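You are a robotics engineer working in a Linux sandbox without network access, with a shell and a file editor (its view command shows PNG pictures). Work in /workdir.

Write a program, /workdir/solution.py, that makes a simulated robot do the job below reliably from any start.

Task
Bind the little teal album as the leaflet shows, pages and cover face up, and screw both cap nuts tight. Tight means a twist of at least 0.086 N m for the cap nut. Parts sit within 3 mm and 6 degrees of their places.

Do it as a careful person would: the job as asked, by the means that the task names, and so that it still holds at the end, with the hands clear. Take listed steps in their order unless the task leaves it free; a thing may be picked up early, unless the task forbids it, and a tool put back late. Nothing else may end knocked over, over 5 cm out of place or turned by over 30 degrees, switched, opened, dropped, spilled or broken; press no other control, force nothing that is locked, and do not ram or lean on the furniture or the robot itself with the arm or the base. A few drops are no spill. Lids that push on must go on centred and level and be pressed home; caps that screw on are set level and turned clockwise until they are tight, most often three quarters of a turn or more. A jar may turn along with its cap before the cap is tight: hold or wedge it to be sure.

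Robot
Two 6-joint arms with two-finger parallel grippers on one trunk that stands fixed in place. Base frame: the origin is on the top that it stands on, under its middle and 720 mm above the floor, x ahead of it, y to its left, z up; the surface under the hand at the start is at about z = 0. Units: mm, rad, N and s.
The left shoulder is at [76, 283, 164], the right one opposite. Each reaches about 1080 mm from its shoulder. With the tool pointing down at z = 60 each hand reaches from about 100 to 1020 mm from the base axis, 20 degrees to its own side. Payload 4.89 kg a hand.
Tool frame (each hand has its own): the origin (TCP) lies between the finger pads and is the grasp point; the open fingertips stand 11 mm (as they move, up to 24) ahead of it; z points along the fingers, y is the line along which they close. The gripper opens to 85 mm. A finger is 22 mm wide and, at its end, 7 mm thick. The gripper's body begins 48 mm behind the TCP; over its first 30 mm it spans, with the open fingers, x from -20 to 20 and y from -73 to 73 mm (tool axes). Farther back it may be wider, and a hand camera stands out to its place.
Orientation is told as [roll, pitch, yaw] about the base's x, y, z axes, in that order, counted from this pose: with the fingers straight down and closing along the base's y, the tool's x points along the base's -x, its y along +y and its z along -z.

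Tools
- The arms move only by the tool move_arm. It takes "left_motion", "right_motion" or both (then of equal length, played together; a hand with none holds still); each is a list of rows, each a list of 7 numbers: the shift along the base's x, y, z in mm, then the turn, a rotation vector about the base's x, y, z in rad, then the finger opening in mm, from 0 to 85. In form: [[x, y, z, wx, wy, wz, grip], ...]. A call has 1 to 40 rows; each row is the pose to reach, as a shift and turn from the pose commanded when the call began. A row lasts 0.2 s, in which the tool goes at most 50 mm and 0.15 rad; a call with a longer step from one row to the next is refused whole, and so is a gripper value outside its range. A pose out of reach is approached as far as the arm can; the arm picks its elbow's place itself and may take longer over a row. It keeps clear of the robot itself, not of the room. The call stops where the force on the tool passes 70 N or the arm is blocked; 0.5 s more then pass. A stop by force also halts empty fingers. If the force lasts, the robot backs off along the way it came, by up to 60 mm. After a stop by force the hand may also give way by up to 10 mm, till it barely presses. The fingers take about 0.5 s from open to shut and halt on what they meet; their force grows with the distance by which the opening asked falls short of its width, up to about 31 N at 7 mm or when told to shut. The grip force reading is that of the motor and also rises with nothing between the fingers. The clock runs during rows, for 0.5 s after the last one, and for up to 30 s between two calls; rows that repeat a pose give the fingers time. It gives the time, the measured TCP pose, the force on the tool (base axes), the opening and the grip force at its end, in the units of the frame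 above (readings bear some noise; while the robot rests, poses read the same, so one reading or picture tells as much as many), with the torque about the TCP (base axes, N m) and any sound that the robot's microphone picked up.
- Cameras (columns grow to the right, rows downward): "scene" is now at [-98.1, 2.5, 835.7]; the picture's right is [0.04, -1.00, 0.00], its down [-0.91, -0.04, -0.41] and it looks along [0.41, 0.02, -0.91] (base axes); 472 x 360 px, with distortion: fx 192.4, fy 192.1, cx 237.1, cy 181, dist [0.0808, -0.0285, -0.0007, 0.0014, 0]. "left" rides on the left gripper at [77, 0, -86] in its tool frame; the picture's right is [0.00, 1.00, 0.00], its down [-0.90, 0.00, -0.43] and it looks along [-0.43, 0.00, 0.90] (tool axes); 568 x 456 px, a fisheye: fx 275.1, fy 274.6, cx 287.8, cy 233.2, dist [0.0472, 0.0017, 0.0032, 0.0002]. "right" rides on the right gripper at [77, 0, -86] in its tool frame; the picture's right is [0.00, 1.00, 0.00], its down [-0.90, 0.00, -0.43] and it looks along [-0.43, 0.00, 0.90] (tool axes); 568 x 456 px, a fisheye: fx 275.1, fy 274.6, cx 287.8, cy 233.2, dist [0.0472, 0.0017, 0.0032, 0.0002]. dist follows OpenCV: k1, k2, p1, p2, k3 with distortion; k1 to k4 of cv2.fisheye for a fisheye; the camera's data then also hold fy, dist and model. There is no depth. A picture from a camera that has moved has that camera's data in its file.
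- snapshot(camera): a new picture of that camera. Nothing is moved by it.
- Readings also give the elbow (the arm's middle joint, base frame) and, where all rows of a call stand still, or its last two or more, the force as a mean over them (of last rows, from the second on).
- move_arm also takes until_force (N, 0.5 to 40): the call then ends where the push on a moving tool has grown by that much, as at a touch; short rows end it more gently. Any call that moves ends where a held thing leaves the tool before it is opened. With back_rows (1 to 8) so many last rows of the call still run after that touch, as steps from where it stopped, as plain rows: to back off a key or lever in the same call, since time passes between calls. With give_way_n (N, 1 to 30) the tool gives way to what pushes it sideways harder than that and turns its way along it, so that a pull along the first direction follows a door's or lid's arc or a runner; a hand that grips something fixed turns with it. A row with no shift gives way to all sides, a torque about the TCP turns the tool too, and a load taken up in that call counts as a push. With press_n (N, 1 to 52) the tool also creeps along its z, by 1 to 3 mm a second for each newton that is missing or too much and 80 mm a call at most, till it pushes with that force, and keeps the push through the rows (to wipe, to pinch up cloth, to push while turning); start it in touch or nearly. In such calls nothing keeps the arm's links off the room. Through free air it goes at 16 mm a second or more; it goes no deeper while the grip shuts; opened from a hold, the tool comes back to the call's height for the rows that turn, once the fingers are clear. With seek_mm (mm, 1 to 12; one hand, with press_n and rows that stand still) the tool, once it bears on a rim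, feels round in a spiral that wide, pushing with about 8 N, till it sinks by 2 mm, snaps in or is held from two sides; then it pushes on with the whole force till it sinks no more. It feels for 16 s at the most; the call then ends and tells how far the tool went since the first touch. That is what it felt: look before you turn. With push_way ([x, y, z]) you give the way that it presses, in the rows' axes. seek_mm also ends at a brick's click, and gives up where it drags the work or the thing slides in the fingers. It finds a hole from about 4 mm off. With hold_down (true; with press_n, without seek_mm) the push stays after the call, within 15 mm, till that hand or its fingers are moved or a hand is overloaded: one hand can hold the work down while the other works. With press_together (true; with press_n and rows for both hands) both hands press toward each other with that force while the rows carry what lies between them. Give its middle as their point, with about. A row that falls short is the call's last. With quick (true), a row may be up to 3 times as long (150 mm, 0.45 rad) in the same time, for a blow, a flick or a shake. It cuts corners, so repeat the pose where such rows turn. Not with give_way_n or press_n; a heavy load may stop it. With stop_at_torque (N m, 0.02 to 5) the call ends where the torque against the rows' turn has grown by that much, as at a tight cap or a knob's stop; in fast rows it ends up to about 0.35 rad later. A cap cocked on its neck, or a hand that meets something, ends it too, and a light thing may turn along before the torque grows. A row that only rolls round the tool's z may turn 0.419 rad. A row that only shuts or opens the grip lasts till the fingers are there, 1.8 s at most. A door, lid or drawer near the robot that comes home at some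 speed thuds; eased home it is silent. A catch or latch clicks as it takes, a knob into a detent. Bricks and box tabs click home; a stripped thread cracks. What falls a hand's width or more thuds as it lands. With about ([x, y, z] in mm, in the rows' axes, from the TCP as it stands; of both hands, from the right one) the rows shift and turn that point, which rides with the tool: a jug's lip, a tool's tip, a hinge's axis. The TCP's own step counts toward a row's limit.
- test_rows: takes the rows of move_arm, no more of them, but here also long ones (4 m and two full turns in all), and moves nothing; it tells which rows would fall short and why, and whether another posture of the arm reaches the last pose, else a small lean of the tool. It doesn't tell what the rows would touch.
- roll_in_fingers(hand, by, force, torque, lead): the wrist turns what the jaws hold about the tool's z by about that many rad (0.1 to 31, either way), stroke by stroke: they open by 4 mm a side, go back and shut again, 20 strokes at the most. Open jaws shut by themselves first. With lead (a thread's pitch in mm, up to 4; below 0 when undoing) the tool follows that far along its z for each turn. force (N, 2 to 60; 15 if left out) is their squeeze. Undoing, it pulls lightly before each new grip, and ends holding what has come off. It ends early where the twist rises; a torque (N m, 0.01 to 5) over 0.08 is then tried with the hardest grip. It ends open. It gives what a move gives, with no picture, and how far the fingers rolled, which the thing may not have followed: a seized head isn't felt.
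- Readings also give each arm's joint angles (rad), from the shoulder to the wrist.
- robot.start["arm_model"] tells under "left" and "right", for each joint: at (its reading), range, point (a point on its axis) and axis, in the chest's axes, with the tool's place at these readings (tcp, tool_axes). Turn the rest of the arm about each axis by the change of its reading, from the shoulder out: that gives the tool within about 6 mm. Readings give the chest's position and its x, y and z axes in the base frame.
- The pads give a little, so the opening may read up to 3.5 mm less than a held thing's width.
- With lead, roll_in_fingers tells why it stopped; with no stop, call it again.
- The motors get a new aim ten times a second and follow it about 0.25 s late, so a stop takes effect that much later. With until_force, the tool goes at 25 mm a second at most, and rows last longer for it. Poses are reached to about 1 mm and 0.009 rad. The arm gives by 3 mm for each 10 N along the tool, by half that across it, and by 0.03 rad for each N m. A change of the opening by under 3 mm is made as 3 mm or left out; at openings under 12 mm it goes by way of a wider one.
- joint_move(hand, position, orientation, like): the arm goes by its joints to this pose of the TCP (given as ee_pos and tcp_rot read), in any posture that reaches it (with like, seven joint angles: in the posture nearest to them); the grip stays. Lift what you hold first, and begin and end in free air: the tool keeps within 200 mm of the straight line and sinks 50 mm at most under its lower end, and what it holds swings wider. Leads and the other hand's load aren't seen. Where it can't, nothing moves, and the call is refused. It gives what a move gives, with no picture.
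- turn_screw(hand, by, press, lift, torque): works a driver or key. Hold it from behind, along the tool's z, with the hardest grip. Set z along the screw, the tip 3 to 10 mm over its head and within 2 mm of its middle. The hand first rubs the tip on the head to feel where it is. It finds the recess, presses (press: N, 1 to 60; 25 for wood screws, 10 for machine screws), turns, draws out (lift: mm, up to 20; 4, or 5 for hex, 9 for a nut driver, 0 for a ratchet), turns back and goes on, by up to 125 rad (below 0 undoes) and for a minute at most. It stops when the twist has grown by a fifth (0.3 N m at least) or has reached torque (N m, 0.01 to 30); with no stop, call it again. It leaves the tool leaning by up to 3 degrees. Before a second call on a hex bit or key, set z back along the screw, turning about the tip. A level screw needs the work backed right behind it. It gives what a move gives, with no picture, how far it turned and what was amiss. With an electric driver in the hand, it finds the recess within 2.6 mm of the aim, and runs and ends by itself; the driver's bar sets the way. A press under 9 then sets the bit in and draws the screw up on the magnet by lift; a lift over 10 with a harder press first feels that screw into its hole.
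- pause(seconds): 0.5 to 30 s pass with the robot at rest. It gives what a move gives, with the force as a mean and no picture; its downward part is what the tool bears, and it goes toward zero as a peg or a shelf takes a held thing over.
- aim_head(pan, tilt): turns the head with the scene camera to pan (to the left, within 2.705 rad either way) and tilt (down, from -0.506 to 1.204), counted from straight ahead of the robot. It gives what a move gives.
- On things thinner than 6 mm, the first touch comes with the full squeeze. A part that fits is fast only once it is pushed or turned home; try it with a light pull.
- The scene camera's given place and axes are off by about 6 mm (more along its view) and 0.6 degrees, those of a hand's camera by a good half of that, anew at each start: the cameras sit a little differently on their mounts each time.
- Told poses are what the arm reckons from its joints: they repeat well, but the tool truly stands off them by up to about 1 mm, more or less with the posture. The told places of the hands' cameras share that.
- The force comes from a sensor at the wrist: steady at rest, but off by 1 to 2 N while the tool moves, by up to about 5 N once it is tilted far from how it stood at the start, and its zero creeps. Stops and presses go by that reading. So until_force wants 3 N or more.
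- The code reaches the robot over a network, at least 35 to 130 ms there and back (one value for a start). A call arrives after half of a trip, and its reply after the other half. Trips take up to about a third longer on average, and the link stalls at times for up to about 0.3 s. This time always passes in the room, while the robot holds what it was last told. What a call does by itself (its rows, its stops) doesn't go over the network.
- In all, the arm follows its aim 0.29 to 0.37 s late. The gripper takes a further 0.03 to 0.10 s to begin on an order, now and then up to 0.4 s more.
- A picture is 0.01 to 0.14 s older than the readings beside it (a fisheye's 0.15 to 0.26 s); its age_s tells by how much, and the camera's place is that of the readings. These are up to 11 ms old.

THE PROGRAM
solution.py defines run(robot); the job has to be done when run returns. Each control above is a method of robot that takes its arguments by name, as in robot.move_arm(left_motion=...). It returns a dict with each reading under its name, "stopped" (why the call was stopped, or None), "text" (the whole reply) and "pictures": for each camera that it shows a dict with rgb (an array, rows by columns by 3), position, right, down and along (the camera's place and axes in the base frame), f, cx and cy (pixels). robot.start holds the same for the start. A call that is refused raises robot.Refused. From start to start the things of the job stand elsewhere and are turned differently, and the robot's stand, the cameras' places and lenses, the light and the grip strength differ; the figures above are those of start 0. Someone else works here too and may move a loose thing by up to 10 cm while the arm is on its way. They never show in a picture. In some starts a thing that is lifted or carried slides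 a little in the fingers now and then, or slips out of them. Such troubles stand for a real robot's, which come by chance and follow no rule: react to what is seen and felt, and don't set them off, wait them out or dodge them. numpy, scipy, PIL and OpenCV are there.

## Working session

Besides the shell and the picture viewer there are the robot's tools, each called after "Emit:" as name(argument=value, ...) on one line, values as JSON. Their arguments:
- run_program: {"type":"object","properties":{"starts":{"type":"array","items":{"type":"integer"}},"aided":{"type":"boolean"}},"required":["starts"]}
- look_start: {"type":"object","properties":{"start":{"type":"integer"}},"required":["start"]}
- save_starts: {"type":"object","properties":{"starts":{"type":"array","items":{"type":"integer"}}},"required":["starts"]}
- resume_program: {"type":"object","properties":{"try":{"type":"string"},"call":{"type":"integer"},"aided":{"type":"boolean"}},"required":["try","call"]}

Start 0 reads:
time: 0.0
left_ee_pos: [564.4, 344.9, 253.8]
left_tcp_rot: [0.001, 0.0, 0.0]
left_force: [0.0, 0.0, 0.0]
left_moment: [0.0, 0.0, 0.0]
left_opening: 85.3
left_finger_force: 0.0
left_joint angles: [-0.119, 0.026, 0.0, 1.784, 1.81, 1.571, -0.119]
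left_elbow: [72.0, 414.1, 589.1]
right_ee_pos: [531.7, -179.3, 261.3]
right_tcp_rot: [0.0, 0.0, -0.002]
right_force: [0.0, 0.0, 0.0]
right_moment: [0.0, 0.0, 0.0]
right_opening: 85.3
right_finger_force: 0.1
right_joint angles: [0.216, 0.07, 0.0, 1.719, 1.789, 1.571, 0.216]
right_elbow: [87.0, -406.9, 588.1]
chest position: [0.0, 0.0, 163.9]
chest axes: [[1.0, -0.0004, 0.0], [0.0004, 1.0, 0.0], [0.0, 0.0, 1.0]]
head pan, tilt: [0.04, 1.152]
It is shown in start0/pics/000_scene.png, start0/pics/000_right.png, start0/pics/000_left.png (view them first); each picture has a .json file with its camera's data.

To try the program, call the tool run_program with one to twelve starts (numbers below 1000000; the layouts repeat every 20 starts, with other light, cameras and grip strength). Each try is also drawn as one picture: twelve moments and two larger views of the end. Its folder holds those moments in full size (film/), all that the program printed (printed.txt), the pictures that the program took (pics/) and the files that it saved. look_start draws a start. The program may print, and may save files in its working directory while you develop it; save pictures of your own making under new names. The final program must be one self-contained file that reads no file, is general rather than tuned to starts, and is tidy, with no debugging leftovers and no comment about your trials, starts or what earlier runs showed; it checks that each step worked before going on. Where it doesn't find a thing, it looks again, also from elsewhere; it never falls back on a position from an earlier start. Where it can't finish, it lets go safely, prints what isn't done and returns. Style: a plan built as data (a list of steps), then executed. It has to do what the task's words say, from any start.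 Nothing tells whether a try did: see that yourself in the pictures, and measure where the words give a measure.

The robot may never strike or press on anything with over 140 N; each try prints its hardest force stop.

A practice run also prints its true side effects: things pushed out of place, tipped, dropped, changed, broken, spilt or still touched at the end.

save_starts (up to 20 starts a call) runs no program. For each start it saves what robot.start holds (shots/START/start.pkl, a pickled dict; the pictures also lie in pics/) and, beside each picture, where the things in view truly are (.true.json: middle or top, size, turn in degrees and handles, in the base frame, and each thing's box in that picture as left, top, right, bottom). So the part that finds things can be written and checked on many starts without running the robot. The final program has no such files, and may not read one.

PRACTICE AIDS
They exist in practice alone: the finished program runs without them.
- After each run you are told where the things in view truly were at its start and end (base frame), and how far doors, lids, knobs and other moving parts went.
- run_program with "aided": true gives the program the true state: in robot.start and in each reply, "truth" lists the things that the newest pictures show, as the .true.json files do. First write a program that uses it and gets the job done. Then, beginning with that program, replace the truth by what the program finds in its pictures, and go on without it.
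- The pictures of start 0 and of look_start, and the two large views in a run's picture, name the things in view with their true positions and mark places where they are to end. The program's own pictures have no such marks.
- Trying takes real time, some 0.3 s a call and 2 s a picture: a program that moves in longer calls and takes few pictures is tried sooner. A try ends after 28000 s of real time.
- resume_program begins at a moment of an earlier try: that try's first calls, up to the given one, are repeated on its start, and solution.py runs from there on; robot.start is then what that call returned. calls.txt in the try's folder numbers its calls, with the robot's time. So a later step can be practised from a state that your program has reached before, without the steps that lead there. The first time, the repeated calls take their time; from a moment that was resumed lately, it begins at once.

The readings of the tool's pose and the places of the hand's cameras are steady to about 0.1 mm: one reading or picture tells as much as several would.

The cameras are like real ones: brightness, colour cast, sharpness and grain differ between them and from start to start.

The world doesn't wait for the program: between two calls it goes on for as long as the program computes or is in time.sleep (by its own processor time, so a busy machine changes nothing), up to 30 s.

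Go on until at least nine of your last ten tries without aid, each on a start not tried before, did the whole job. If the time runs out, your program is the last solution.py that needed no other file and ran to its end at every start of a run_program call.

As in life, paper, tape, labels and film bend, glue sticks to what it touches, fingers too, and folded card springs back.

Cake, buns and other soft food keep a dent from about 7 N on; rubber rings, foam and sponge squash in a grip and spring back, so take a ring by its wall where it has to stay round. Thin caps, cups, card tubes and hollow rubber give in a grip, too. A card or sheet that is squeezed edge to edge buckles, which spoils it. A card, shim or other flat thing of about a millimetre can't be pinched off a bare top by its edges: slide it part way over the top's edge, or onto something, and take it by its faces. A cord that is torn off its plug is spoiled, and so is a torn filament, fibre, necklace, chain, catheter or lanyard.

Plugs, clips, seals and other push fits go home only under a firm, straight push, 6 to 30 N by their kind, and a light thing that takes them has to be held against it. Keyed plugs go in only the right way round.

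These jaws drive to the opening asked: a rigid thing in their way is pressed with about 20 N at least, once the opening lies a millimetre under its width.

```bash
cd /workdir; ls -laR . | head -50; cat start0/pics/*.json
```

```text
.:
total 16
drwxr-xr-x  4 agent agent 4096 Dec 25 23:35 .
drwxr-xr-x 22 root  root  4096 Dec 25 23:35 ..
drwxr-xr-x  2 agent agent 4096 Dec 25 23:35 pics
drwxr-xr-x  3 agent agent 4096 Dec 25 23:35 start0

./pics:
total 8
drwxr-xr-x 2 agent agent 4096 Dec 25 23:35 .
drwxr-xr-x 4 agent agent 4096 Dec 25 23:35 ..

./start0:
total 12
drwxr-xr-x 3 agent agent 4096 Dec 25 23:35 .
drwxr-xr-x 4 agent agent 4096 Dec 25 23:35 ..
drwxr-xr-x 2 agent agent 4096 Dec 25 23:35 pics

./start0/pics:
total 972
drwxr-xr-x 2 agent agent   4096 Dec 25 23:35 .
drwxr-xr-x 3 agent agent   4096 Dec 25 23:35 ..
-rw-r--r-- 1 agent agent    265 Jan  1  1970 000_left.json
-rw-r--r-- 1 agent agent 319486 Jan  1  1970 000_left.png
-rw-r--r-- 1 agent agent    265 Jan  1  1970 000_right.json
-rw-r--r-- 1 agent agent 350435 Jan  1  1970 000_right.png
-rw-r--r-- 1 agent agent    271 Jan  1  1970 000_scene.json
-rw-r--r-- 1 agent agent 302982 Jan  1  1970 000_scene.png
{"position": [487.5, 345.8, 340.1], "right": [-0.0003, 1.0, -0.0001], "down": [0.9017, 0.0003, 0.4324], "along": [0.4324, 0.0, -0.9017], "f": 275.1, "cx": 287.8, "cy": 233.2, "fy": 274.6, "dist": [0.0472, 0.0017, 0.0032, 0.0002], "model": "fisheye", "age_s": 0.247}{"position": [454.5, -179.5, 347.3], "right": [0.0009, 1.0, 0.0001], "down": [0.9019, -0.0008, 0.432], "along": [0.432, -0.0003, -0.9019], "f": 275.1, "cx": 287.8, "cy": 233.2, "fy": 274.6, "dist": [0.0472, 0.0017, 0.0032, 0.0002], "model": "fisheye", "age_s": 0.2}{"position": [-98.1, 2.5, 835.7], "right": [0.0397, -0.9992, 0.0], "down": [-0.9126, -0.0363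, -0.4073], "along": [0.407, 0.0162, -0.9133], "f": 192.4, "cx": 237.1, "cy": 181.0, "fy": 192.1, "dist": [0.0808, -0.0285, -0.0007, 0.0014, 0], "model": "radial", "age_s": 0.048}
```

View /workdir/start0/pics/000_scene.png

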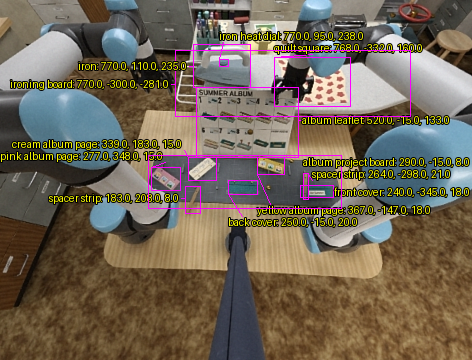

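View /workdir/start0/pics/000_right.png

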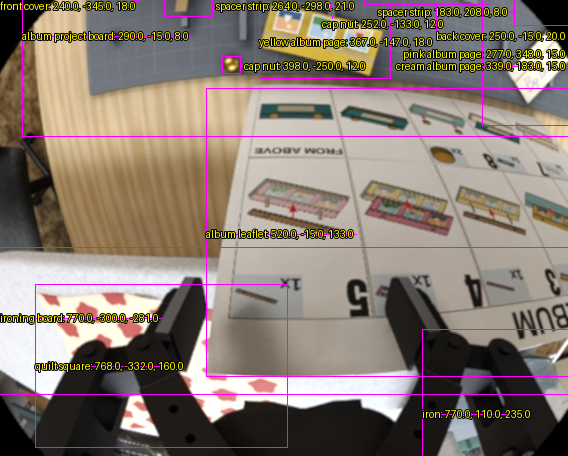

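View /workdir/start0/pics/000_left.png

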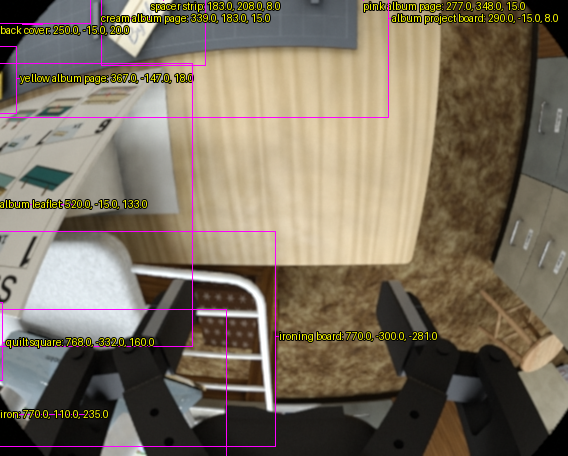

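Emit:
save_starts(starts=[0,1,2,3,4,5,6,7,8,9,10,11,12,13,14,15,16,17,18,19])

```text
shots/0: start.pkl, pics/000_scene.true.json, pics/000_right.true.json, pics/000_left.true.json
shots/1: start.pkl, pics/000_scene.true.json, pics/000_right.true.json, pics/000_left.true.json
shots/2: start.pkl, pics/000_scene.true.json, pics/000_right.true.json, pics/000_left.true.json
shots/3: start.pkl, pics/000_scene.true.json, pics/000_right.true.json, pics/000_left.true.json
shots/4: start.pkl, pics/000_scene.true.json, pics/000_right.true.json, pics/000_left.true.json
shots/5: start.pkl, pics/000_scene.true.json, pics/000_right.true.json, pics/000_left.true.json
shots/6: start.pkl, pics/000_scene.true.json, pics/000_right.true.json, pics/000_left.true.json
shots/7: start.pkl, pics/000_scene.true.json, pics/000_right.true.json, pics/000_left.true.json
shots/8: start.pkl, pics/000_scene.true.json, pics/000_right.true.json, pics/000_left.true.json
shots/9: start.pkl, pics/000_scene.true.json, pics/000_right.true.json, pics/000_left.true.json
shots/10: start.pkl, pics/000_scene.true.json, pics/000_right.true.json, pics/000_left.true.json
shots/11: start.pkl, pics/000_scene.true.json, pics/000_right.true.json, pics/000_left.true.json
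shots/12: start.pkl, pics/000_scene.true.json, pics/000_right.true.json, pics/000_left.true.json
shots/13: start.pkl, pics/000_scene.true.json, pics/000_right.true.json, pics/000_left.true.json
shots/14: start.pkl, pics/000_scene.true.json, pics/000_right.true.json, pics/000_left.true.json
shots/15: start.pkl, pics/000_scene.true.json, pics/000_right.true.json, pics/000_left.true.json
shots/16: start.pkl, pics/000_scene.true.json, pics/000_right.true.json, pics/000_left.true.json
shots/17: start.pkl, pics/000_scene.true.json, pics/000_right.true.json, pics/000_left.true.json
shots/18: start.pkl, pics/000_scene.true.json, pics/000_right.true.json, pics/000_left.true.json
shots/19: start.pkl, pics/000_scene.true.json, pics/000_right.true.json, pics/000_left.true.json
```

Emit:
look_start(start=1)

```text
time: 0.0
left_ee_pos: [538.0, 159.7, 349.0]
left_tcp_rot: [0.0, 0.0, 0.0]
left_force: [0.0, 0.0, 0.0]
left_moment: [0.0, 0.0, 0.0]
left_opening: 85.1
left_finger_force: 0.0
left_joint angles: [0.25, 0.084, 0.0, 1.48, 1.562, 1.571, 0.25]
left_elbow: [93.0, 404.1, 587.9]
right_ee_pos: [604.0, -311.7, 321.5]
right_tcp_rot: [-0.002, 0.002, 0.002]
right_force: [0.0, 0.0, 0.0]
right_moment: [0.0, 0.0, 0.0]
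right_opening: 85.1
right_finger_force: 0.1
right_joint angles: [-0.047, 0.113, 0.0, 1.515, 1.627, 1.573, -0.049]
right_elbow: [107.8, -415.2, 586.0]
chest position: [-0.1, 0.0, 164.1]
chest axes: [[1.0, -0.0004, 0.0], [0.0004, 1.0, 0.0], [0.0, 0.0, 1.0]]
head pan, tilt: [-0.323, 1.079]
pictures: runs/002_start1/pics/000_scene.png, runs/002_start1/pics/000_right.png, runs/002_start1/pics/000_left.png
```

```bash
cd /workdir; cat shots/0/pics/000_scene.true.json; echo; python3 -c "
import pickle
d=pickle.load(open('shots/0/start.pkl','rb'))
for k,v in d.items():
    if k=='pictures':
        for c,p in v.items():
            print(c,{a:(b if a!='rgb' else b.shape) for a,b in p.items()})
    else: print(k,v)
"; nproc; free -g; python3 -V; pip list 2>/dev/null
```

```text
{"time_s": 0.0, "things": [{"name": "yellow album page", "centre": [367.0, -147.0, 18.0], "size": [130.0, 56.0, 5.0], "yaw": -105.0, "tilt": 7, "foot_top_z": [6.0, 29.0], "box": [257, 157, 284, 174]}, {"name": "spacer strip", "centre": [183.0, 208.0, 8.0], "size": [130.0, 14.0, 3.0], "yaw": -17.0, "tilt": 0, "foot_top_z": [6.0, 9.0], "box": [185, 186, 200, 213]}, {"name": "pink album page", "centre": [277.0, 348.0, 15.0], "size": [130.0, 56.0, 5.0], "yaw": -122.0, "tilt": 6, "foot_top_z": [6.0, 24.0], "box": [151, 167, 180, 190]}, {"name": "spacer strip", "centre": [264.0, -298.0, 21.0], "size": [130.0, 14.0, 3.0], "yaw": 171.0, "tilt": 0, "foot_top_z": [19.0, 22.0], "box": [303, 173, 308, 199]}, {"name": "cream album page", "centre": [339.0, 183.0, 15.0], "size": [130.0, 56.0, 2.0], "yaw": 139.0, "tilt": 7, "foot_top_z": [6.0, 24.0], "box": [188, 157, 216, 180]}, {"name": "front cover", "centre": [240.0, -345.0, 18.0], "size": [134.0, 57.0, 3.0], "yaw": -88.0, "tilt": 0, "foot_top_z": [16.0, 19.0], "box":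 [300, 185, 333, 197]}, {"name": "cap nut", "centre": [398.0, -250.0, 12.0], "size": [18.0, 18.0, 12.0], "yaw": 81.0, "tilt": 0, "foot_top_z": [6.0, 18.0]}, {"name": "cap nut", "centre": [252.0, -133.0, 12.0], "size": [18.0, 18.0, 12.0], "yaw": -104.0, "tilt": 0, "foot_top_z": [6.0, 18.0]}, {"name": "album leaflet", "centre": [520.0, -15.0, 133.0], "size": [420.0, 193.0, 265.0], "yaw": -90.0, "tilt": 0, "foot_top_z": [0.0, 265.0], "box": [196, 87, 298, 157]}, {"name": "quilt square", "centre": [768.0, -332.0, 160.0], "corners": [[624.0, -484.0, 161.0], [927.0, -468.0, 167.0], [923.0, -160.0, 160.0], [619.0, -178.0, 163.0]], "top_z": 167.0, "own_corners": [[923.0, -160.0, 160.0], [619.0, -178.0, 163.0], [624.0, -484.0, 161.0], [927.0, -468.0, 167.0]], "lies_open": 1.0, "box": [274, 57, 350, 106]}, {"name": "ironing board", "centre": [770.0, -300.0, -281.0], "size": [1251.0, 380.0, 881.0], "yaw": -90.0, "tilt": 0, "foot_top_z": [-722.0, 159.0], "handles": [[584.0, -300.0, 144.0]], "box": [175, 50, 410, 116]}, {"name": "iron heat dial", "centre": [770.0, 95.0, 238.0], "handles": [[770.0, 95.0, 239.0]], "moves": "turns", "axis": [0.0, 0.0, -1.0], "pivot": [770.0, 95.0, 233.0], "now": 0.0, "shut_open": [0.0, 270.0], "box": [219, 59, 228, 66]}, {"name": "iron", "centre": [770.0, 110.0, 235.0], "size": [280.0, 115.0, 151.0], "yaw": -90.0, "tilt": 0, "foot_top_z": [159.0, 311.0], "handles": [[770.0, 100.0, 288.0]], "box": [193, 44, 250, 87]}, {"name": "album project board", "centre": [290.0, -15.0, 8.0], "size": [880.0, 240.0, 16.0], "yaw": -90.0, "tilt": 0, "foot_top_z": [0.0, 16.0], "box": [148, 155, 341, 208]}, {"name": "back cover", "centre": [250.0, -15.0, 20.0], "size": [134.0, 57.0, 27.0], "yaw": -90.0, "tilt": 0, "foot_top_z": [6.0, 33.0], "box": [228, 180, 257, 194]}]}
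stopped None
text time: 0.0
left_ee_pos: [564.4, 344.9, 253.8]
left_tcp_rot: [0.001, 0.0, 0.0]
left_force: [0.0, 0.0, 0.0]
left_moment: [0.0, 0.0, 0.0]
left_opening: 85.3
left_finger_force: 0.0
left_joint angles: [-0.119, 0.026, 0.0, 1.784, 1.81, 1.571, -0.119]
left_elbow: [72.0, 414.1, 589.1]
right_ee_pos: [531.7, -179.3, 261.3]
right_tcp_rot: [0.0, 0.0, -0.002]
right_force: [0.0, 0.0, 0.0]
right_moment: [0.0, 0.0, 0.0]
right_opening: 85.3
right_finger_force: 0.1
right_joint angles: [0.216, 0.07, 0.0, 1.719, 1.789, 1.571, 0.216]
right_elbow: [87.0, -406.9, 588.1]
chest position: [0.0, 0.0, 163.9]
chest axes: [[1.0, -0.0004, 0.0], [0.0004, 1.0, 0.0], [0.0, 0.0, 1.0]]
head pan, tilt: [0.04, 1.152]
time 0.0
left_ee_pos [564.4, 344.9, 253.8]
left_tcp_rot [0.001, 0.0, 0.0]
left_force [0.0, 0.0, 0.0]
left_moment [0.0, 0.0, 0.0]
left_opening 85.3
left_finger_force 0.0
left_joint angles [-0.119, 0.026, 0.0, 1.784, 1.81, 1.571, -0.119]
left_elbow [72.0, 414.1, 589.1]
right_ee_pos [531.7, -179.3, 261.3]
right_tcp_rot [0.0, 0.0, -0.002]
right_force [0.0, 0.0, 0.0]
right_moment [0.0, 0.0, 0.0]
right_opening 85.3
right_finger_force 0.1
right_joint angles [0.216, 0.07, 0.0, 1.719, 1.789, 1.571, 0.216]
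right_elbow [87.0, -406.9, 588.1]
chest position [0.0, 0.0, 163.9]
chest axes [[1.0, -0.0004, 0.0], [0.0004, 1.0, 0.0], [0.0, 0.0, 1.0]]
head pan, tilt [0.04, 1.152]
scene {'position': array([-98.1,   2.5, 835.7]), 'right': array([ 0.0397, -0.9992,  0.    ]), 'down': array([-0.9126, -0.0363, -0.4073]), 'along': array([ 0.407 ,  0.0162, -0.9133]), 'f': 192.4, 'cx': 237.1, 'cy': 181.0, 'fy': 192.1, 'dist': array([ 0.0808, -0.0285, -0.0007,  0.0014,  0.    ]), 'model': 'radial', 'age_s': 0.048, 'rgb': (360, 472, 3)}
right {'position': array([ 454.5, -179.5,  347.3]), 'right': array([9.e-04, 1.e+00, 1.e-04]), 'down': array([ 9.019e-01, -8.000e-04,  4.320e-01]), 'along': array([ 4.320e-01, -3.000e-04, -9.019e-01]), 'f': 275.1, 'cx': 287.8, 'cy': 233.2, 'fy': 274.6, 'dist': array([0.0472, 0.0017, 0.0032, 0.0002]), 'model': 'fisheye', 'age_s': 0.2, 'rgb': (456, 568, 3)}
left {'position': array([487.5, 345.8, 340.1]), 'right': array([-3.e-04,  1.e+00, -1.e-04]), 'down': array([9.017e-01, 3.000e-04, 4.324e-01]), 'along': array([ 0.4324,  0.    , -0.9017]), 'f': 275.1, 'cx': 287.8, 'cy': 233.2, 'fy': 274.6, 'dist': array([0.0472, 0.0017, 0.0032, 0.0002]), 'model': 'fisheye', 'age_s': 0.247, 'rgb': (456, 568, 3)}
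arm_model {'left': {'at': [-0.11868, 0.02548, 0.0, 1.78442, 1.8106, 1.57062, -0.11903], 'range': [[-2.96706, 2.96706], [-1.65806, 1.95477], [0.0, 0.0], [0.03491, 2.86234], [-1.15192, 4.76475], [-2.96706, 2.96706], [-3.05433, 3.05433]], 'point': [[60.0, 420.0, 0.0], [76.3, 283.0, 0.0], [76.3, 283.0, 0.0], [71.6, 414.3, 424.9], [449.8, 459.4, 332.0], [464.8, 333.3, 332.0], [564.2, 345.2, 232.1]], 'axis': [[0.0, 0.0, -1.0], [-0.1184, 0.993, 0.0], [0.0, 0.0, 0.0], [-0.1184, 0.993, 0.0], [0.1184, -0.993, 0.0], [0.993, 0.1184, 0.0005], [-0.0006, 0.0002, 1.0]], 'slides': [False, False, False, False, False, False, False], 'tcp': [564.2, 345.1, 90.0], 'tool_axes': [[-1.0, 0.0003, -0.0006], [0.0004, 1.0, -0.0002], [0.0006, -0.0002, -1.0]]}, 'right': {'at': [0.21607, 0.06964, 0.0, 1.71897, 1.78896, 1.57062, 0.21712], 'range': [[-2.96706, 2.96706], [-1.65806, 1.95477], [0.0, 0.0], [0.03491, 2.86234], [-1.15192, 4.76475], [-2.96706, 2.96706], [-3.05433, 3.05433]], 'point': [[60.0, -420.0, 0.0], [30.4, -285.2, 0.0], [30.4, -285.2, 0.0], [87.4, -406.8, 424.0], [461.2, -324.8, 339.3], [434.0, -200.7, 339.3], [531.7, -179.3, 239.3]], 'axis': [[0.0, 0.0, 1.0], [-0.2144, 0.9768, 0.0], [0.0, 0.0, 0.0], [-0.2144, 0.9768, 0.0], [0.2144, -0.9768, 0.0], [-0.9768, -0.2144, -0.0003], [0.0002, 0.0002, -1.0]], 'slides': [False, False, False, False, False, False, False], 'tcp': [531.7, -179.2, 97.3], 'tool_axes': [[-1.0, 0.0011, -0.0002], [0.0011, 1.0, 0.0002], [0.0002, 0.0002, -1.0]]}}
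2
               total        used        free      shared  buff/cache   available
Mem:               3           0           3           0           0           3
Swap:              0           0           0
Python 3.13.15
```

View /workdir/runs/002_start1/pics/000_scene.png

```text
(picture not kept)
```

```bash
cd /workdir; cat > lay.py <<'E'
import json,pickle,sys
for s in range(20):
    seen={}
    for c in ('scene','left','right'):
        for t in json.load(open(f'shots/{s}/pics/000_{c}.true.json'))['things']:
            seen[(t['name'],tuple(t.get('centre',[])))]=t
    d=pickle.load(open(f'shots/{s}/start.pkl','rb'))
    print('== start',s,d['left_ee_pos'],d['right_ee_pos'],d['head pan, tilt'], d['chest position'])
    for k in sorted(seen):
        t=seen[k]
        if any(w in k[0] for w in('iron','quilt')): continue
        print('   ',t['name'].ljust(22),t.get('centre'),t.get('size'),t.get('yaw'),t.get('tilt'),t.get('foot_top_z'))
E
python3 lay.py
```

```text
== start 0 [564.4, 344.9, 253.8] [531.7, -179.3, 261.3] [0.04, 1.152] [0.0, 0.0, 163.9]
    album leaflet          [520.0, -15.0, 133.0] [420.0, 193.0, 265.0] -90.0 0 [0.0, 265.0]
    album project board    [290.0, -15.0, 8.0] [880.0, 240.0, 16.0] -90.0 0 [0.0, 16.0]
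    back cover             [250.0, -15.0, 20.0] [134.0, 57.0, 27.0] -90.0 0 [6.0, 33.0]
    cap nut                [252.0, -133.0, 12.0] [18.0, 18.0, 12.0] -104.0 0 [6.0, 18.0]
    cap nut                [398.0, -250.0, 12.0] [18.0, 18.0, 12.0] 81.0 0 [6.0, 18.0]
    cream album page       [339.0, 183.0, 15.0] [130.0, 56.0, 2.0] 139.0 7 [6.0, 24.0]
    front cover            [240.0, -345.0, 18.0] [134.0, 57.0, 3.0] -88.0 0 [16.0, 19.0]
    pink album page        [277.0, 348.0, 15.0] [130.0, 56.0, 5.0] -122.0 6 [6.0, 24.0]
    spacer strip           [183.0, 208.0, 8.0] [130.0, 14.0, 3.0] -17.0 0 [6.0, 9.0]
    spacer strip           [264.0, -298.0, 21.0] [130.0, 14.0, 3.0] 171.0 0 [19.0, 22.0]
    yellow album page      [367.0, -147.0, 18.0] [130.0, 56.0, 5.0] -105.0 7 [6.0, 29.0]
== start 1 [538.0, 159.7, 349.0] [604.0, -311.7, 321.5] [-0.323, 1.079] [-0.1, 0.0, 164.1]
    album leaflet          [570.0, -65.0, 133.0] [420.0, 193.0, 265.0] -90.0 0 [0.0, 265.0]
    cap nut                [209.0, -158.0, 6.0] [18.0, 18.0, 12.0] -73.0 0 [0.0, 12.0]
    cap nut                [346.0, -441.0, 12.0] [18.0, 18.0, 12.0] 152.0 0 [6.0, 18.0]
    cream album page       [359.0, 152.0, 15.0] [130.0, 56.0, 2.0] 136.0 17 [6.0, 24.0]
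    front cover            [290.0, -395.0, 18.0] [134.0, 57.0, 3.0] -88.0 0 [16.0, 19.0]
    pink album page        [424.0, 289.0, 14.0] [130.0, 56.0, 5.0] 167.0 8 [5.0, 23.0]
    spacer strip           [216.0, -206.0, 7.0] [130.0, 14.0, 3.0] -61.0 8 [0.0, 14.0]
    spacer strip           [319.0, 64.0, 8.0] [130.0, 14.0, 3.0] -39.0 0 [6.0, 9.0]
    yellow album page      [369.0, -243.0, 15.0] [130.0, 56.0, 5.0] 133.0 5 [6.0, 24.0]
== start 2 [582.4, 190.9, 248.9] [495.9, -261.0, 342.3] [-0.124, 1.108] [0.0, 0.0, 163.8]
    album leaflet          [570.0, -65.0, 133.0] [420.0, 193.0, 265.0] -90.0 0 [0.0, 265.0]
    album project board    [340.0, -65.0, 8.0] [880.0, 240.0, 16.0] -90.0 0 [0.0, 16.0]
    back cover             [300.0, -65.0, 20.0] [134.0, 57.0, 27.0] -90.0 0 [6.0, 33.0]
    cap nut                [236.0, 8.0, 12.0] [18.0, 18.0, 12.0] -162.0 0 [6.0, 18.0]
    cap nut                [241.0, -101.0, 12.0] [18.0, 18.0, 12.0] 18.0 0 [6.0, 18.0]
    cream album page       [402.0, 4.0, 13.0] [130.0, 56.0, 2.0] -108.0 5 [6.0, 20.0]
    front cover            [290.0, -395.0, 18.0] [134.0, 57.0, 3.0] -88.0 0 [16.0, 19.0]
    pink album page        [362.0, 199.0, 15.0] [130.0, 56.0, 5.0] -162.0 8 [6.0, 25.0]
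    spacer strip           [246.0, -288.0, 8.0] [130.0, 14.0, 3.0] 155.0 0 [6.0, 9.0]
    spacer strip           [311.0, 63.0, 16.0] [130.0, 14.0, 3.0] -167.0 7 [6.0, 25.0]
    yellow album page      [407.0, -160.0, 16.0] [130.0, 56.0, 5.0] -93.0 7 [6.0, 26.0]
== start 3 [589.8, 263.4, 243.2] [537.3, -160.6, 263.2] [0.042, 1.021] [-0.0, -0.1, 164.0]
    album leaflet          [570.0, -65.0, 133.0] [420.0, 193.0, 265.0] -90.0 0 [0.0, 265.0]
    album project board    [340.0, -65.0, 8.0] [880.0, 240.0, 16.0] -90.0 0 [0.0, 16.0]
    back cover             [300.0, -65.0, 20.0] [134.0, 57.0, 27.0] -90.0 0 [6.0, 33.0]
    cap nut                [224.0, -14.0, 12.0] [18.0, 18.0, 12.0] -30.0 0 [6.0, 18.0]
    cap nut                [455.0, -451.0, 12.0] [18.0, 18.0, 12.0] 162.0 0 [6.0, 18.0]
    cream album page       [349.0, 100.0, 13.0] [130.0, 56.0, 2.0] 145.0 6 [6.0, 20.0]
    front cover            [290.0, -395.0, 18.0] [134.0, 57.0, 3.0] -88.0 0 [16.0, 19.0]
    pink album page        [364.0, 369.0, 11.0] [130.0, 56.0, 5.0] 160.0 12 [0.0, 22.0]
    spacer strip           [300.0, 29.0, 8.0] [130.0, 14.0, 3.0] -174.0 0 [6.0, 9.0]
    spacer strip           [415.0, -354.0, 15.0] [130.0, 14.0, 3.0] -175.0 9 [3.0, 26.0]
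    yellow album page      [351.0, -259.0, 9.0] [130.0, 56.0, 5.0] 59.0 0 [6.0, 11.0]
== start 4 [589.4, 229.8, 242.5] [584.3, -306.4, 329.8] [-0.108, 1.131] [0.0, -0.1, 164.1]
    album leaflet          [570.0, -65.0, 133.0] [420.0, 193.0, 265.0] -90.0 0 [0.0, 265.0]
    cap nut                [222.0, -163.0, 12.0] [18.0, 18.0, 12.0] 87.0 0 [6.0, 18.0]
    cap nut                [248.0, -237.0, 12.0] [18.0, 18.0, 12.0] -42.0 0 [6.0, 18.0]
    cream album page       [350.0, 115.0, 13.0] [130.0, 56.0, 2.0] 71.0 5 [6.0, 21.0]
    front cover            [290.0, -395.0, 18.0] [134.0, 57.0, 3.0] -88.0 0 [16.0, 19.0]
    pink album page        [356.0, 285.0, 15.0] [130.0, 56.0, 5.0] 41.0 6 [6.0, 24.0]
    spacer strip           [214.0, -25.0, 6.0] [130.0, 14.0, 3.0] 73.0 11 [0.0, 13.0]
    spacer strip           [285.0, -262.0, 8.0] [130.0, 14.0, 3.0] 107.0 0 [6.0, 9.0]
    yellow album page      [340.0, -224.0, 14.0] [130.0, 56.0, 5.0] 118.0 4 [6.0, 21.0]
== start 5 [589.2, 197.5, 268.5] [579.7, -348.1, 295.0] [-0.15, 1.105] [0.0, 0.2, 163.9]
    album leaflet          [570.0, -65.0, 133.0] [420.0, 193.0, 265.0] -90.0 0 [0.0, 265.0]
    album project board    [340.0, -65.0, 8.0] [880.0, 240.0, 16.0] -90.0 0 [0.0, 16.0]
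    cap nut                [318.0, -251.0, 12.0] [18.0, 18.0, 12.0] 58.0 0 [6.0, 18.0]
    cap nut                [428.0, -379.0, 12.0] [18.0, 18.0, 12.0] -35.0 0 [6.0, 18.0]
    cream album page       [350.0, 133.0, 14.0] [130.0, 56.0, 2.0] 58.0 6 [6.0, 23.0]
    front cover            [290.0, -395.0, 18.0] [134.0, 57.0, 3.0] -88.0 0 [16.0, 19.0]
    pink album page        [339.0, 293.0, 15.0] [130.0, 56.0, 5.0] 71.0 6 [6.0, 24.0]
    spacer strip           [224.0, 64.0, 8.0] [130.0, 14.0, 3.0] -27.0 0 [6.0, 9.0]
    spacer strip           [310.0, -310.0, 17.0] [130.0, 14.0, 3.0] 66.0 9 [6.0, 29.0]
    yellow album page      [409.0, -210.0, 16.0] [130.0, 56.0, 5.0] -80.0 6 [6.0, 26.0]
== start 6 [582.5, 234.1, 252.6] [564.2, -237.7, 341.6] [-0.145, 1.065] [0.0, 0.0, 164.0]
    album leaflet          [570.0, -65.0, 133.0] [420.0, 193.0, 265.0] -90.0 0 [0.0, 265.0]
    album project board    [340.0, -65.0, 8.0] [880.0, 240.0, 16.0] -90.0 0 [0.0, 16.0]
    cap nut                [291.0, 115.0, 12.0] [18.0, 18.0, 12.0] 30.0 0 [6.0, 18.0]
    cap nut                [395.0, -371.0, 12.0] [18.0, 18.0, 12.0] -81.0 0 [6.0, 18.0]
    cream album page       [375.0, 98.0, 17.0] [130.0, 56.0, 2.0] 101.0 0 [16.0, 18.0]
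    front cover            [290.0, -395.0, 18.0] [134.0, 57.0, 3.0] -88.0 0 [16.0, 19.0]
    pink album page        [464.0, 214.0, 11.0] [130.0, 56.0, 5.0] -178.0 8 [0.0, 23.0]
    spacer strip           [270.0, -235.0, 8.0] [130.0, 14.0, 3.0] 163.0 0 [6.0, 9.0]
    spacer strip           [404.0, 357.0, 13.0] [130.0, 14.0, 3.0] -97.0 10 [0.0, 25.0]
    yellow album page      [395.0, -235.0, 19.0] [130.0, 56.0, 5.0] -92.0 0 [16.0, 21.0]
== start 7 [563.2, 288.8, 307.2] [570.8, -191.8, 245.3] [-0.129, 1.136] [0.0, -0.2, 164.1]
    album leaflet          [570.0, -65.0, 133.0] [420.0, 193.0, 265.0] -90.0 0 [0.0, 265.0]
    album project board    [340.0, -65.0, 8.0] [880.0, 240.0, 16.0] -90.0 0 [0.0, 16.0]
    back cover             [300.0, -65.0, 20.0] [134.0, 57.0, 27.0] -90.0 0 [6.0, 33.0]
    cap nut                [211.0, -224.0, 6.0] [18.0, 18.0, 12.0] -56.0 0 [0.0, 12.0]
    cap nut                [224.0, 46.0, 12.0] [18.0, 18.0, 12.0] 38.0 0 [6.0, 18.0]
    cream album page       [384.0, 134.0, 13.0] [130.0, 56.0, 2.0] 175.0 13 [6.0, 21.0]
    front cover            [290.0, -395.0, 18.0] [134.0, 57.0, 3.0] -88.0 0 [16.0, 19.0]
    pink album page        [451.0, 314.0, 12.0] [130.0, 56.0, 5.0] 2.0 9 [0.0, 25.0]
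    spacer strip           [218.0, 126.0, 7.0] [130.0, 14.0, 3.0] 26.0 5 [0.0, 15.0]
    spacer strip           [430.0, -382.0, 8.0] [130.0, 14.0, 3.0] 107.0 0 [6.0, 9.0]
    yellow album page      [372.0, -252.0, 18.0] [130.0, 56.0, 5.0] 48.0 10 [6.0, 30.0]
== start 8 [547.0, 124.9, 280.2] [668.2, -353.7, 258.2] [-0.267, 0.963] [-0.2, -0.1, 164.0]
    album leaflet          [570.0, -65.0, 133.0] [420.0, 193.0, 265.0] -90.0 0 [0.0, 265.0]
    album project board    [340.0, -65.0, 8.0] [880.0, 240.0, 16.0] -90.0 0 [0.0, 16.0]
    back cover             [300.0, -65.0, 20.0] [134.0, 57.0, 27.0] -90.0 0 [6.0, 33.0]
    cap nut                [419.0, -378.0, 12.0] [18.0, 18.0, 12.0] 61.0 0 [6.0, 18.0]
    cap nut                [469.0, -310.0, 9.0] [18.0, 18.0, 12.0] 80.0 22 [-1.0, 18.0]
    cream album page       [395.0, 105.0, 17.0] [130.0, 56.0, 2.0] -91.0 0 [16.0, 18.0]
    front cover            [290.0, -395.0, 18.0] [134.0, 57.0, 3.0] -88.0 0 [16.0, 19.0]
    pink album page        [446.0, 335.0, 13.0] [130.0, 56.0, 5.0] -31.0 10 [0.0, 25.0]
    spacer strip           [314.0, 141.0, 8.0] [130.0, 14.0, 3.0] 95.0 0 [6.0, 9.0]
    spacer strip           [318.0, -472.0, 18.0] [130.0, 14.0, 3.0] 82.0 14 [0.0, 36.0]
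    yellow album page      [350.0, -283.0, 16.0] [130.0, 56.0, 5.0] 132.0 7 [6.0, 26.0]
== start 9 [485.5, 280.9, 334.8] [539.4, -153.9, 291.5] [0.084, 1.087] [0.1, -0.1, 164.0]
    album leaflet          [570.0, 35.0, 133.0] [420.0, 193.0, 265.0] -90.0 0 [0.0, 265.0]
    album project board    [340.0, 35.0, 8.0] [880.0, 240.0, 16.0] -90.0 0 [0.0, 16.0]
    back cover             [300.0, 35.0, 20.0] [134.0, 57.0, 27.0] -90.0 0 [6.0, 33.0]
    cap nut                [230.0, 25.0, 12.0] [18.0, 18.0, 12.0] -139.0 0 [6.0, 18.0]
    cap nut                [238.0, -114.0, 12.0] [18.0, 18.0, 12.0] -167.0 0 [6.0, 18.0]
    cream album page       [395.0, 205.0, 17.0] [130.0, 56.0, 2.0] -91.0 0 [16.0, 18.0]
    front cover            [290.0, -295.0, 18.0] [134.0, 57.0, 3.0] -88.0 0 [16.0, 19.0]
    pink album page        [229.0, 201.0, 9.0] [130.0, 56.0, 5.0] 107.0 0 [6.0, 11.0]
    spacer strip           [266.0, -99.0, 8.0] [130.0, 14.0, 3.0] 146.0 0 [6.0, 9.0]
    spacer strip           [439.0, 363.0, 12.0] [130.0, 14.0, 3.0] -66.0 11 [4.0, 20.0]
    yellow album page      [386.0, -163.0, 15.0] [130.0, 56.0, 5.0] -9.0 10 [6.0, 25.0]
== start 10 [540.2, 151.7, 274.7] [490.6, -272.2, 343.1] [-0.117, 1.108] [-0.0, 0.1, 164.2]
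    album leaflet          [570.0, -65.0, 133.0] [420.0, 193.0, 265.0] -90.0 0 [0.0, 265.0]
    album project board    [340.0, -65.0, 8.0] [880.0, 240.0, 16.0] -90.0 0 [0.0, 16.0]
    back cover             [300.0, -65.0, 20.0] [134.0, 57.0, 27.0] -90.0 0 [6.0, 33.0]
    cap nut                [213.0, -165.0, 9.0] [18.0, 18.0, 12.0] 152.0 27 [-2.0, 20.0]
    cap nut                [397.0, -501.0, 12.0] [18.0, 18.0, 12.0] 139.0 0 [6.0, 18.0]
    cream album page       [395.0, 105.0, 17.0] [130.0, 56.0, 2.0] -91.0 0 [16.0, 18.0]
    front cover            [290.0, -395.0, 18.0] [134.0, 57.0, 3.0] -88.0 0 [16.0, 19.0]
    pink album page        [461.0, 312.0, 8.0] [130.0, 56.0, 5.0] 23.0 5 [0.0, 17.0]
    spacer strip           [210.0, 41.0, 7.0] [130.0, 14.0, 3.0] 5.0 5 [0.0, 13.0]
    spacer strip           [399.0, -451.0, 17.0] [130.0, 14.0, 3.0] -166.0 9 [6.0, 29.0]
    yellow album page      [340.0, -255.0, 9.0] [130.0, 56.0, 5.0] 53.0 0 [6.0, 11.0]
== start 11 [552.0, 98.5, 315.3] [656.9, -369.3, 289.9] [-0.141, 1.11] [0.2, -0.0, 163.9]
    album leaflet          [570.0, -65.0, 133.0] [420.0, 193.0, 265.0] -90.0 0 [0.0, 265.0]
    album project board    [340.0, -65.0, 8.0] [880.0, 240.0, 16.0] -90.0 0 [0.0, 16.0]
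    back cover             [300.0, -65.0, 20.0] [134.0, 57.0, 27.0] -90.0 0 [6.0, 33.0]
    cap nut                [275.0, -289.0, 12.0] [18.0, 18.0, 12.0] -147.0 0 [6.0, 18.0]
    cap nut                [445.0, -422.0, 12.0] [18.0, 18.0, 12.0] -53.0 0 [6.0, 18.0]
    cream album page       [397.0, 56.0, 17.0] [130.0, 56.0, 2.0] -116.0 0 [16.0, 18.0]
    front cover            [290.0, -395.0, 18.0] [134.0, 57.0, 3.0] -88.0 0 [16.0, 19.0]
    pink album page        [331.0, 245.0, 14.0] [130.0, 56.0, 5.0] -164.0 11 [6.0, 22.0]
    spacer strip           [243.0, 99.0, 8.0] [130.0, 14.0, 3.0] -15.0 0 [6.0, 9.0]
    spacer strip           [426.0, -344.0, 13.0] [130.0, 14.0, 3.0] 96.0 5 [6.0, 20.0]
    yellow album page      [380.0, -203.0, 16.0] [130.0, 56.0, 5.0] -11.0 15 [6.0, 25.0]
== start 12 [592.3, 310.1, 240.3] [613.5, -220.5, 287.7] [-0.093, 1.091] [-0.1, -0.1, 164.0]
    album leaflet          [570.0, -65.0, 133.0] [420.0, 193.0, 265.0] -90.0 0 [0.0, 265.0]
    album project board    [340.0, -65.0, 8.0] [880.0, 240.0, 16.0] -90.0 0 [0.0, 16.0]
    back cover             [300.0, -65.0, 20.0] [134.0, 57.0, 27.0] -90.0 0 [6.0, 33.0]
    cap nut                [247.0, -40.0, 12.0] [18.0, 18.0, 12.0] 107.0 0 [6.0, 18.0]
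    cap nut                [325.0, 80.0, 12.0] [18.0, 18.0, 12.0] 2.0 0 [6.0, 18.0]
    cream album page       [391.0, 46.0, 16.0] [130.0, 56.0, 2.0] -90.0 8 [6.0, 27.0]
    front cover            [290.0, -395.0, 18.0] [134.0, 57.0, 3.0] -88.0 0 [16.0, 19.0]
    pink album page        [436.0, 240.0, 14.0] [130.0, 56.0, 5.0] -134.0 10 [0.0, 28.0]
    spacer strip           [219.0, 133.0, 7.0] [130.0, 14.0, 3.0] -82.0 20 [0.0, 15.0]
    spacer strip           [371.0, -482.0, 8.0] [130.0, 14.0, 3.0] 7.0 0 [6.0, 9.0]
    yellow album page      [417.0, -188.0, 19.0] [130.0, 56.0, 5.0] -97.0 0 [16.0, 21.0]
== start 13 [535.0, 170.3, 267.8] [525.4, -335.7, 250.8] [-0.047, 1.115] [0.1, -0.2, 163.8]
    album leaflet          [570.0, -65.0, 133.0] [420.0, 193.0, 265.0] -90.0 0 [0.0, 265.0]
    album project board    [340.0, -65.0, 8.0] [880.0, 240.0, 16.0] -90.0 0 [0.0, 16.0]
    back cover             [300.0, -65.0, 20.0] [134.0, 57.0, 27.0] -90.0 0 [6.0, 33.0]
    cap nut                [223.0, -46.0, 12.0] [18.0, 18.0, 12.0] 52.0 0 [6.0, 18.0]
    cap nut                [226.0, -299.0, 12.0] [18.0, 18.0, 12.0] 55.0 0 [6.0, 18.0]
    cream album page       [403.0, 27.0, 15.0] [130.0, 56.0, 2.0] 113.0 6 [6.0, 23.0]
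    front cover            [290.0, -395.0, 18.0] [134.0, 57.0, 3.0] -88.0 0 [16.0, 19.0]
    pink album page        [208.0, 149.0, 8.0] [130.0, 56.0, 5.0] 45.0 4 [0.0, 15.0]
    spacer strip           [375.0, 297.0, 15.0] [130.0, 14.0, 3.0] 81.0 6 [6.0, 24.0]
    spacer strip           [433.0, -435.0, 8.0] [130.0, 14.0, 3.0] 89.0 0 [6.0, 9.0]
    yellow album page      [375.0, -196.0, 17.0] [130.0, 56.0, 5.0] -162.0 11 [6.0, 29.0]
== start 14 [589.0, 175.7, 321.1] [564.9, -303.0, 246.2] [-0.044, 1.049] [0.1, -0.1, 164.0]
    album leaflet          [570.0, -65.0, 133.0] [420.0, 193.0, 265.0] -90.0 0 [0.0, 265.0]
    album project board    [340.0, -65.0, 8.0] [880.0, 240.0, 16.0] -90.0 0 [0.0, 16.0]
    back cover             [300.0, -65.0, 20.0] [134.0, 57.0, 27.0] -90.0 0 [6.0, 33.0]
    cap nut                [222.0, -78.0, 12.0] [18.0, 18.0, 12.0] 135.0 0 [6.0, 18.0]
    cap nut                [466.0, -460.0, 9.0] [18.0, 18.0, 12.0] -56.0 29 [-2.0, 21.0]
    cream album page       [395.0, -6.0, 13.0] [130.0, 56.0, 2.0] 67.0 4 [6.0, 19.0]
    front cover            [290.0, -395.0, 18.0] [134.0, 57.0, 3.0] -88.0 0 [16.0, 19.0]
    pink album page        [393.0, 373.0, 9.0] [130.0, 56.0, 5.0] 23.0 0 [6.0, 11.0]
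    spacer strip           [240.0, -237.0, 8.0] [130.0, 14.0, 3.0] 2.0 0 [6.0, 9.0]
    spacer strip           [394.0, 194.0, 18.0] [130.0, 14.0, 3.0] 127.0 0 [16.0, 19.0]
    yellow album page      [386.0, -287.0, 19.0] [130.0, 56.0, 5.0] -93.0 0 [16.0, 21.0]
== start 15 [534.1, 345.7, 331.9] [643.2, -199.1, 267.2] [-0.033, 1.093] [0.1, -0.1, 163.8]
    album leaflet          [570.0, -15.0, 133.0] [420.0, 193.0, 265.0] -90.0 0 [0.0, 265.0]
    album project board    [340.0, -15.0, 8.0] [880.0, 240.0, 16.0] -90.0 0 [0.0, 16.0]
    cap nut                [246.0, 1.0, 12.0] [18.0, 18.0, 12.0] -134.0 0 [6.0, 18.0]
    cap nut                [247.0, -134.0, 12.0] [18.0, 18.0, 12.0] -79.0 0 [6.0, 18.0]
    cream album page       [378.0, 183.0, 15.0] [130.0, 56.0, 2.0] 32.0 8 [6.0, 24.0]
    front cover            [290.0, -345.0, 18.0] [134.0, 57.0, 3.0] -88.0 0 [16.0, 19.0]
    pink album page        [418.0, 349.0, 14.0] [130.0, 56.0, 5.0] -180.0 12 [6.0, 22.0]
    spacer strip           [215.0, -249.0, 12.0] [130.0, 14.0, 3.0] 134.0 12 [0.0, 23.0]
    spacer strip           [291.0, 205.0, 18.0] [130.0, 14.0, 3.0] 64.0 0 [16.0, 19.0]
    yellow album page      [374.0, -158.0, 15.0] [130.0, 56.0, 5.0] -39.0 14 [6.0, 25.0]
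== start 16 [531.8, 177.8, 315.4] [535.1, -168.5, 256.0] [0.047, 1.098] [-0.1, -0.1, 164.1]
    album leaflet          [529.0, 57.0, 133.0] [420.0, 193.0, 265.0] -90.0 0 [0.0, 265.0]
    album project board    [290.0, -15.0, 8.0] [880.0, 240.0, 16.0] -90.0 0 [0.0, 16.0]
    back cover             [250.0, -15.0, 20.0] [134.0, 57.0, 27.0] -90.0 0 [6.0, 33.0]
    cap nut                [302.0, -345.0, 12.0] [18.0, 18.0, 12.0] 111.0 0 [6.0, 18.0]
    cap nut                [310.0, -303.0, 12.0] [18.0, 18.0, 12.0] 173.0 0 [6.0, 18.0]
    cream album page       [345.0, 155.0, 17.0] [130.0, 56.0, 2.0] -91.0 0 [16.0, 18.0]
    front cover            [240.0, -345.0, 18.0] [134.0, 57.0, 3.0] -88.0 0 [16.0, 19.0]
    pink album page        [385.0, 389.0, 14.0] [130.0, 56.0, 5.0] 128.0 11 [6.0, 22.0]
    spacer strip           [284.0, 141.0, 8.0] [130.0, 14.0, 3.0] -76.0 0 [6.0, 9.0]
    spacer strip           [411.0, -418.0, 7.0] [130.0, 14.0, 3.0] 8.0 5 [0.0, 15.0]
    yellow album page      [347.0, -206.0, 16.0] [130.0, 56.0, 5.0] 91.0 6 [6.0, 26.0]
== start 17 [613.4, 347.4, 342.4] [580.4, -218.8, 302.8] [-0.258, 1.054] [-0.1, -0.0, 164.0]
    album leaflet          [570.0, -65.0, 133.0] [420.0, 193.0, 265.0] -90.0 0 [0.0, 265.0]
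    album project board    [340.0, -65.0, 8.0] [880.0, 240.0, 16.0] -90.0 0 [0.0, 16.0]
    back cover             [300.0, -65.0, 20.0] [134.0, 57.0, 27.0] -90.0 0 [6.0, 33.0]
    cap nut                [213.0, -139.0, 9.0] [18.0, 18.0, 12.0] -54.0 27 [-2.0, 20.0]
    cap nut                [228.0, 26.0, 12.0] [18.0, 18.0, 12.0] -76.0 0 [6.0, 18.0]
    cream album page       [343.0, 91.0, 12.0] [130.0, 56.0, 2.0] 63.0 6 [6.0, 19.0]
    front cover            [290.0, -395.0, 18.0] [134.0, 57.0, 3.0] -88.0 0 [16.0, 19.0]
    pink album page        [426.0, 256.0, 15.0] [130.0, 56.0, 5.0] 28.0 10 [0.0, 31.0]
    spacer strip           [326.0, -436.0, 19.0] [130.0, 14.0, 3.0] -118.0 16 [6.0, 31.0]
    spacer strip           [409.0, 178.0, 8.0] [130.0, 14.0, 3.0] 4.0 0 [6.0, 9.0]
    yellow album page      [362.0, -238.0, 14.0] [130.0, 56.0, 5.0] -29.0 6 [6.0, 22.0]
== start 18 [543.1, 289.5, 336.9] [549.3, -245.8, 239.6] [-0.129, 1.072] [0.1, 0.1, 164.1]
    album leaflet          [570.0, -65.0, 133.0] [420.0, 193.0, 265.0] -90.0 0 [0.0, 265.0]
    album project board    [340.0, -65.0, 8.0] [880.0, 240.0, 16.0] -90.0 0 [0.0, 16.0]
    back cover             [300.0, -65.0, 20.0] [134.0, 57.0, 27.0] -90.0 0 [6.0, 33.0]
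    cap nut                [245.0, -242.0, 12.0] [18.0, 18.0, 12.0] -68.0 0 [6.0, 18.0]
    cap nut                [324.0, 61.0, 12.0] [18.0, 18.0, 12.0] -175.0 0 [6.0, 18.0]
    cream album page       [421.0, 76.0, 15.0] [130.0, 56.0, 2.0] -94.0 7 [6.0, 24.0]
    front cover            [290.0, -395.0, 18.0] [134.0, 57.0, 3.0] -88.0 0 [16.0, 19.0]
    pink album page        [468.0, 238.0, 8.0] [130.0, 56.0, 5.0] 111.0 6 [0.0, 15.0]
    spacer strip           [251.0, 177.0, 12.0] [130.0, 14.0, 3.0] -16.0 8 [1.0, 23.0]
    spacer strip           [332.0, -360.0, 18.0] [130.0, 14.0, 3.0] 144.0 11 [6.0, 30.0]
    yellow album page      [380.0, -216.0, 16.0] [130.0, 56.0, 5.0] 48.0 6 [6.0, 25.0]
== start 19 [538.2, 158.6, 278.5] [593.6, -282.1, 284.1] [-0.038, 1.082] [-0.1, 0.1, 164.0]
    album leaflet          [570.0, -65.0, 133.0] [420.0, 193.0, 265.0] -90.0 0 [0.0, 265.0]
    album project board    [340.0, -65.0, 8.0] [880.0, 240.0, 16.0] -90.0 0 [0.0, 16.0]
    back cover             [300.0, -65.0, 20.0] [134.0, 57.0, 27.0] -90.0 0 [6.0, 33.0]
    cap nut                [213.0, -267.0, 9.0] [18.0, 18.0, 12.0] -146.0 29 [-2.0, 21.0]
    cap nut                [316.0, -196.0, 12.0] [18.0, 18.0, 12.0] 135.0 0 [6.0, 18.0]
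    cream album page       [374.0, 55.0, 17.0] [130.0, 56.0, 2.0] 92.0 0 [16.0, 18.0]
    front cover            [290.0, -395.0, 18.0] [134.0, 57.0, 3.0] -88.0 0 [16.0, 19.0]
    pink album page        [393.0, 299.0, 16.0] [130.0, 56.0, 5.0] 102.0 6 [6.0, 26.0]
    spacer strip           [304.0, 158.0, 13.0] [130.0, 14.0, 3.0] -116.0 56 [6.0, 19.0]
    spacer strip           [444.0, -366.0, 8.0] [130.0, 14.0, 3.0] -176.0 0 [6.0, 9.0]
    yellow album page      [404.0, -160.0, 16.0] [130.0, 56.0, 5.0] -105.0 6 [6.0, 26.0]
```

```bash
mkdir -p /workdir/dev && cd /workdir && cat > dev/base.py <<'E'
import pickle
import numpy as np
from scipy.spatial.transform import Rotation as Rot

R0 = np.diag([-1.0, 1.0, -1.0])

def rpy(r, p, y):
    return Rot.from_euler('xyz', [r, p, y]).as_matrix() @ R0

class Arms:
    def __init__(s, robot):
        s.r = robot; s.last = robot.start; s.grip = {'left': 85., 'right': 85.}; s.shots = []
    def pose(s, h):
        return np.array(s.last[h + '_ee_pos'], float), rpy(*s.last[h + '_tcp_rot'])
    def rows(s, h, p, R, grip, v=45., w=0.14):
        p0, Ra = s.pose(h)
        d = np.asarray(p, float) - p0
        rv = Rot.from_matrix(R @ Ra.T).as_rotvec()
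        n = int(max(1, np.ceil(np.linalg.norm(d) / v), np.ceil(np.linalg.norm(rv) / w)))
        return [[*map(float, d * k / n), *map(float, rv * k / n), float(grip)] for k in range(1, n + 1)]
    def go(s, h, p, R=None, grip=None, v=45., w=0.14, **kw):
        if R is None: R = s.pose(h)[1]
        if grip is not None: s.grip[h] = grip
        rows = s.rows(h, p, R, s.grip[h], v, w)
        s.last = s.r.move_arm(**{h + '_motion': rows}, **kw)
        if s.last['stopped']: print('STOP', s.last['stopped'])
        return s.last
    def snap(s, cam, tag=''):
        r = s.r.snapshot(camera=cam)
        pic = r['pictures'][cam]
        s.shots.append(dict(pic=pic, cam=cam, tag=tag, truth=r.get('truth'), read={k: v for k, v in s.last.items() if k not in ('pictures', 'truth')}))
        return pic
    def dump(s, name='shots.pkl'):
        pickle.dump(s.shots, open(name, 'wb'))
E
cat > dev/e1.py <<'E'
def run(robot):
    A = Arms(robot)
    for h in ('left', 'right'):
        p, R = A.pose(h)
        r = A.go(h, [p[0], p[1], 360], R0)
    print(r['text']); print(r.keys(), list(r['pictures']))
    A.go('left', [380, 450, 360], R0)
    A.go('right', [330, -150, 360], R0)
    for y in (-150, -15, 120):
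        A.go('right', [400, y, 230], rpy(0, -0.75, 0))
        A.snap('right')
    for y in (120, -15, -150):
        A.go('right', [400, y, 160], rpy(0, -0.6, 0))
        A.snap('right')
    for y in (-350, -200, -15):
        A.go('right', [330, y, 160], R0)
        A.snap('right')
    A.go('right', [300, -15, 80], R0)
    A.snap('right')
    A.go('right', [330, -400, 250], R0)
    for y in (350, 200):
        A.go('left', [330, y, 160], R0)
        A.snap('left')
    r = robot.snapshot(camera='scene')
    print(r['text'], r.keys())
    A.dump()
E
cat dev/base.py dev/e1.py > solution.py
```

```text
(no output)
```

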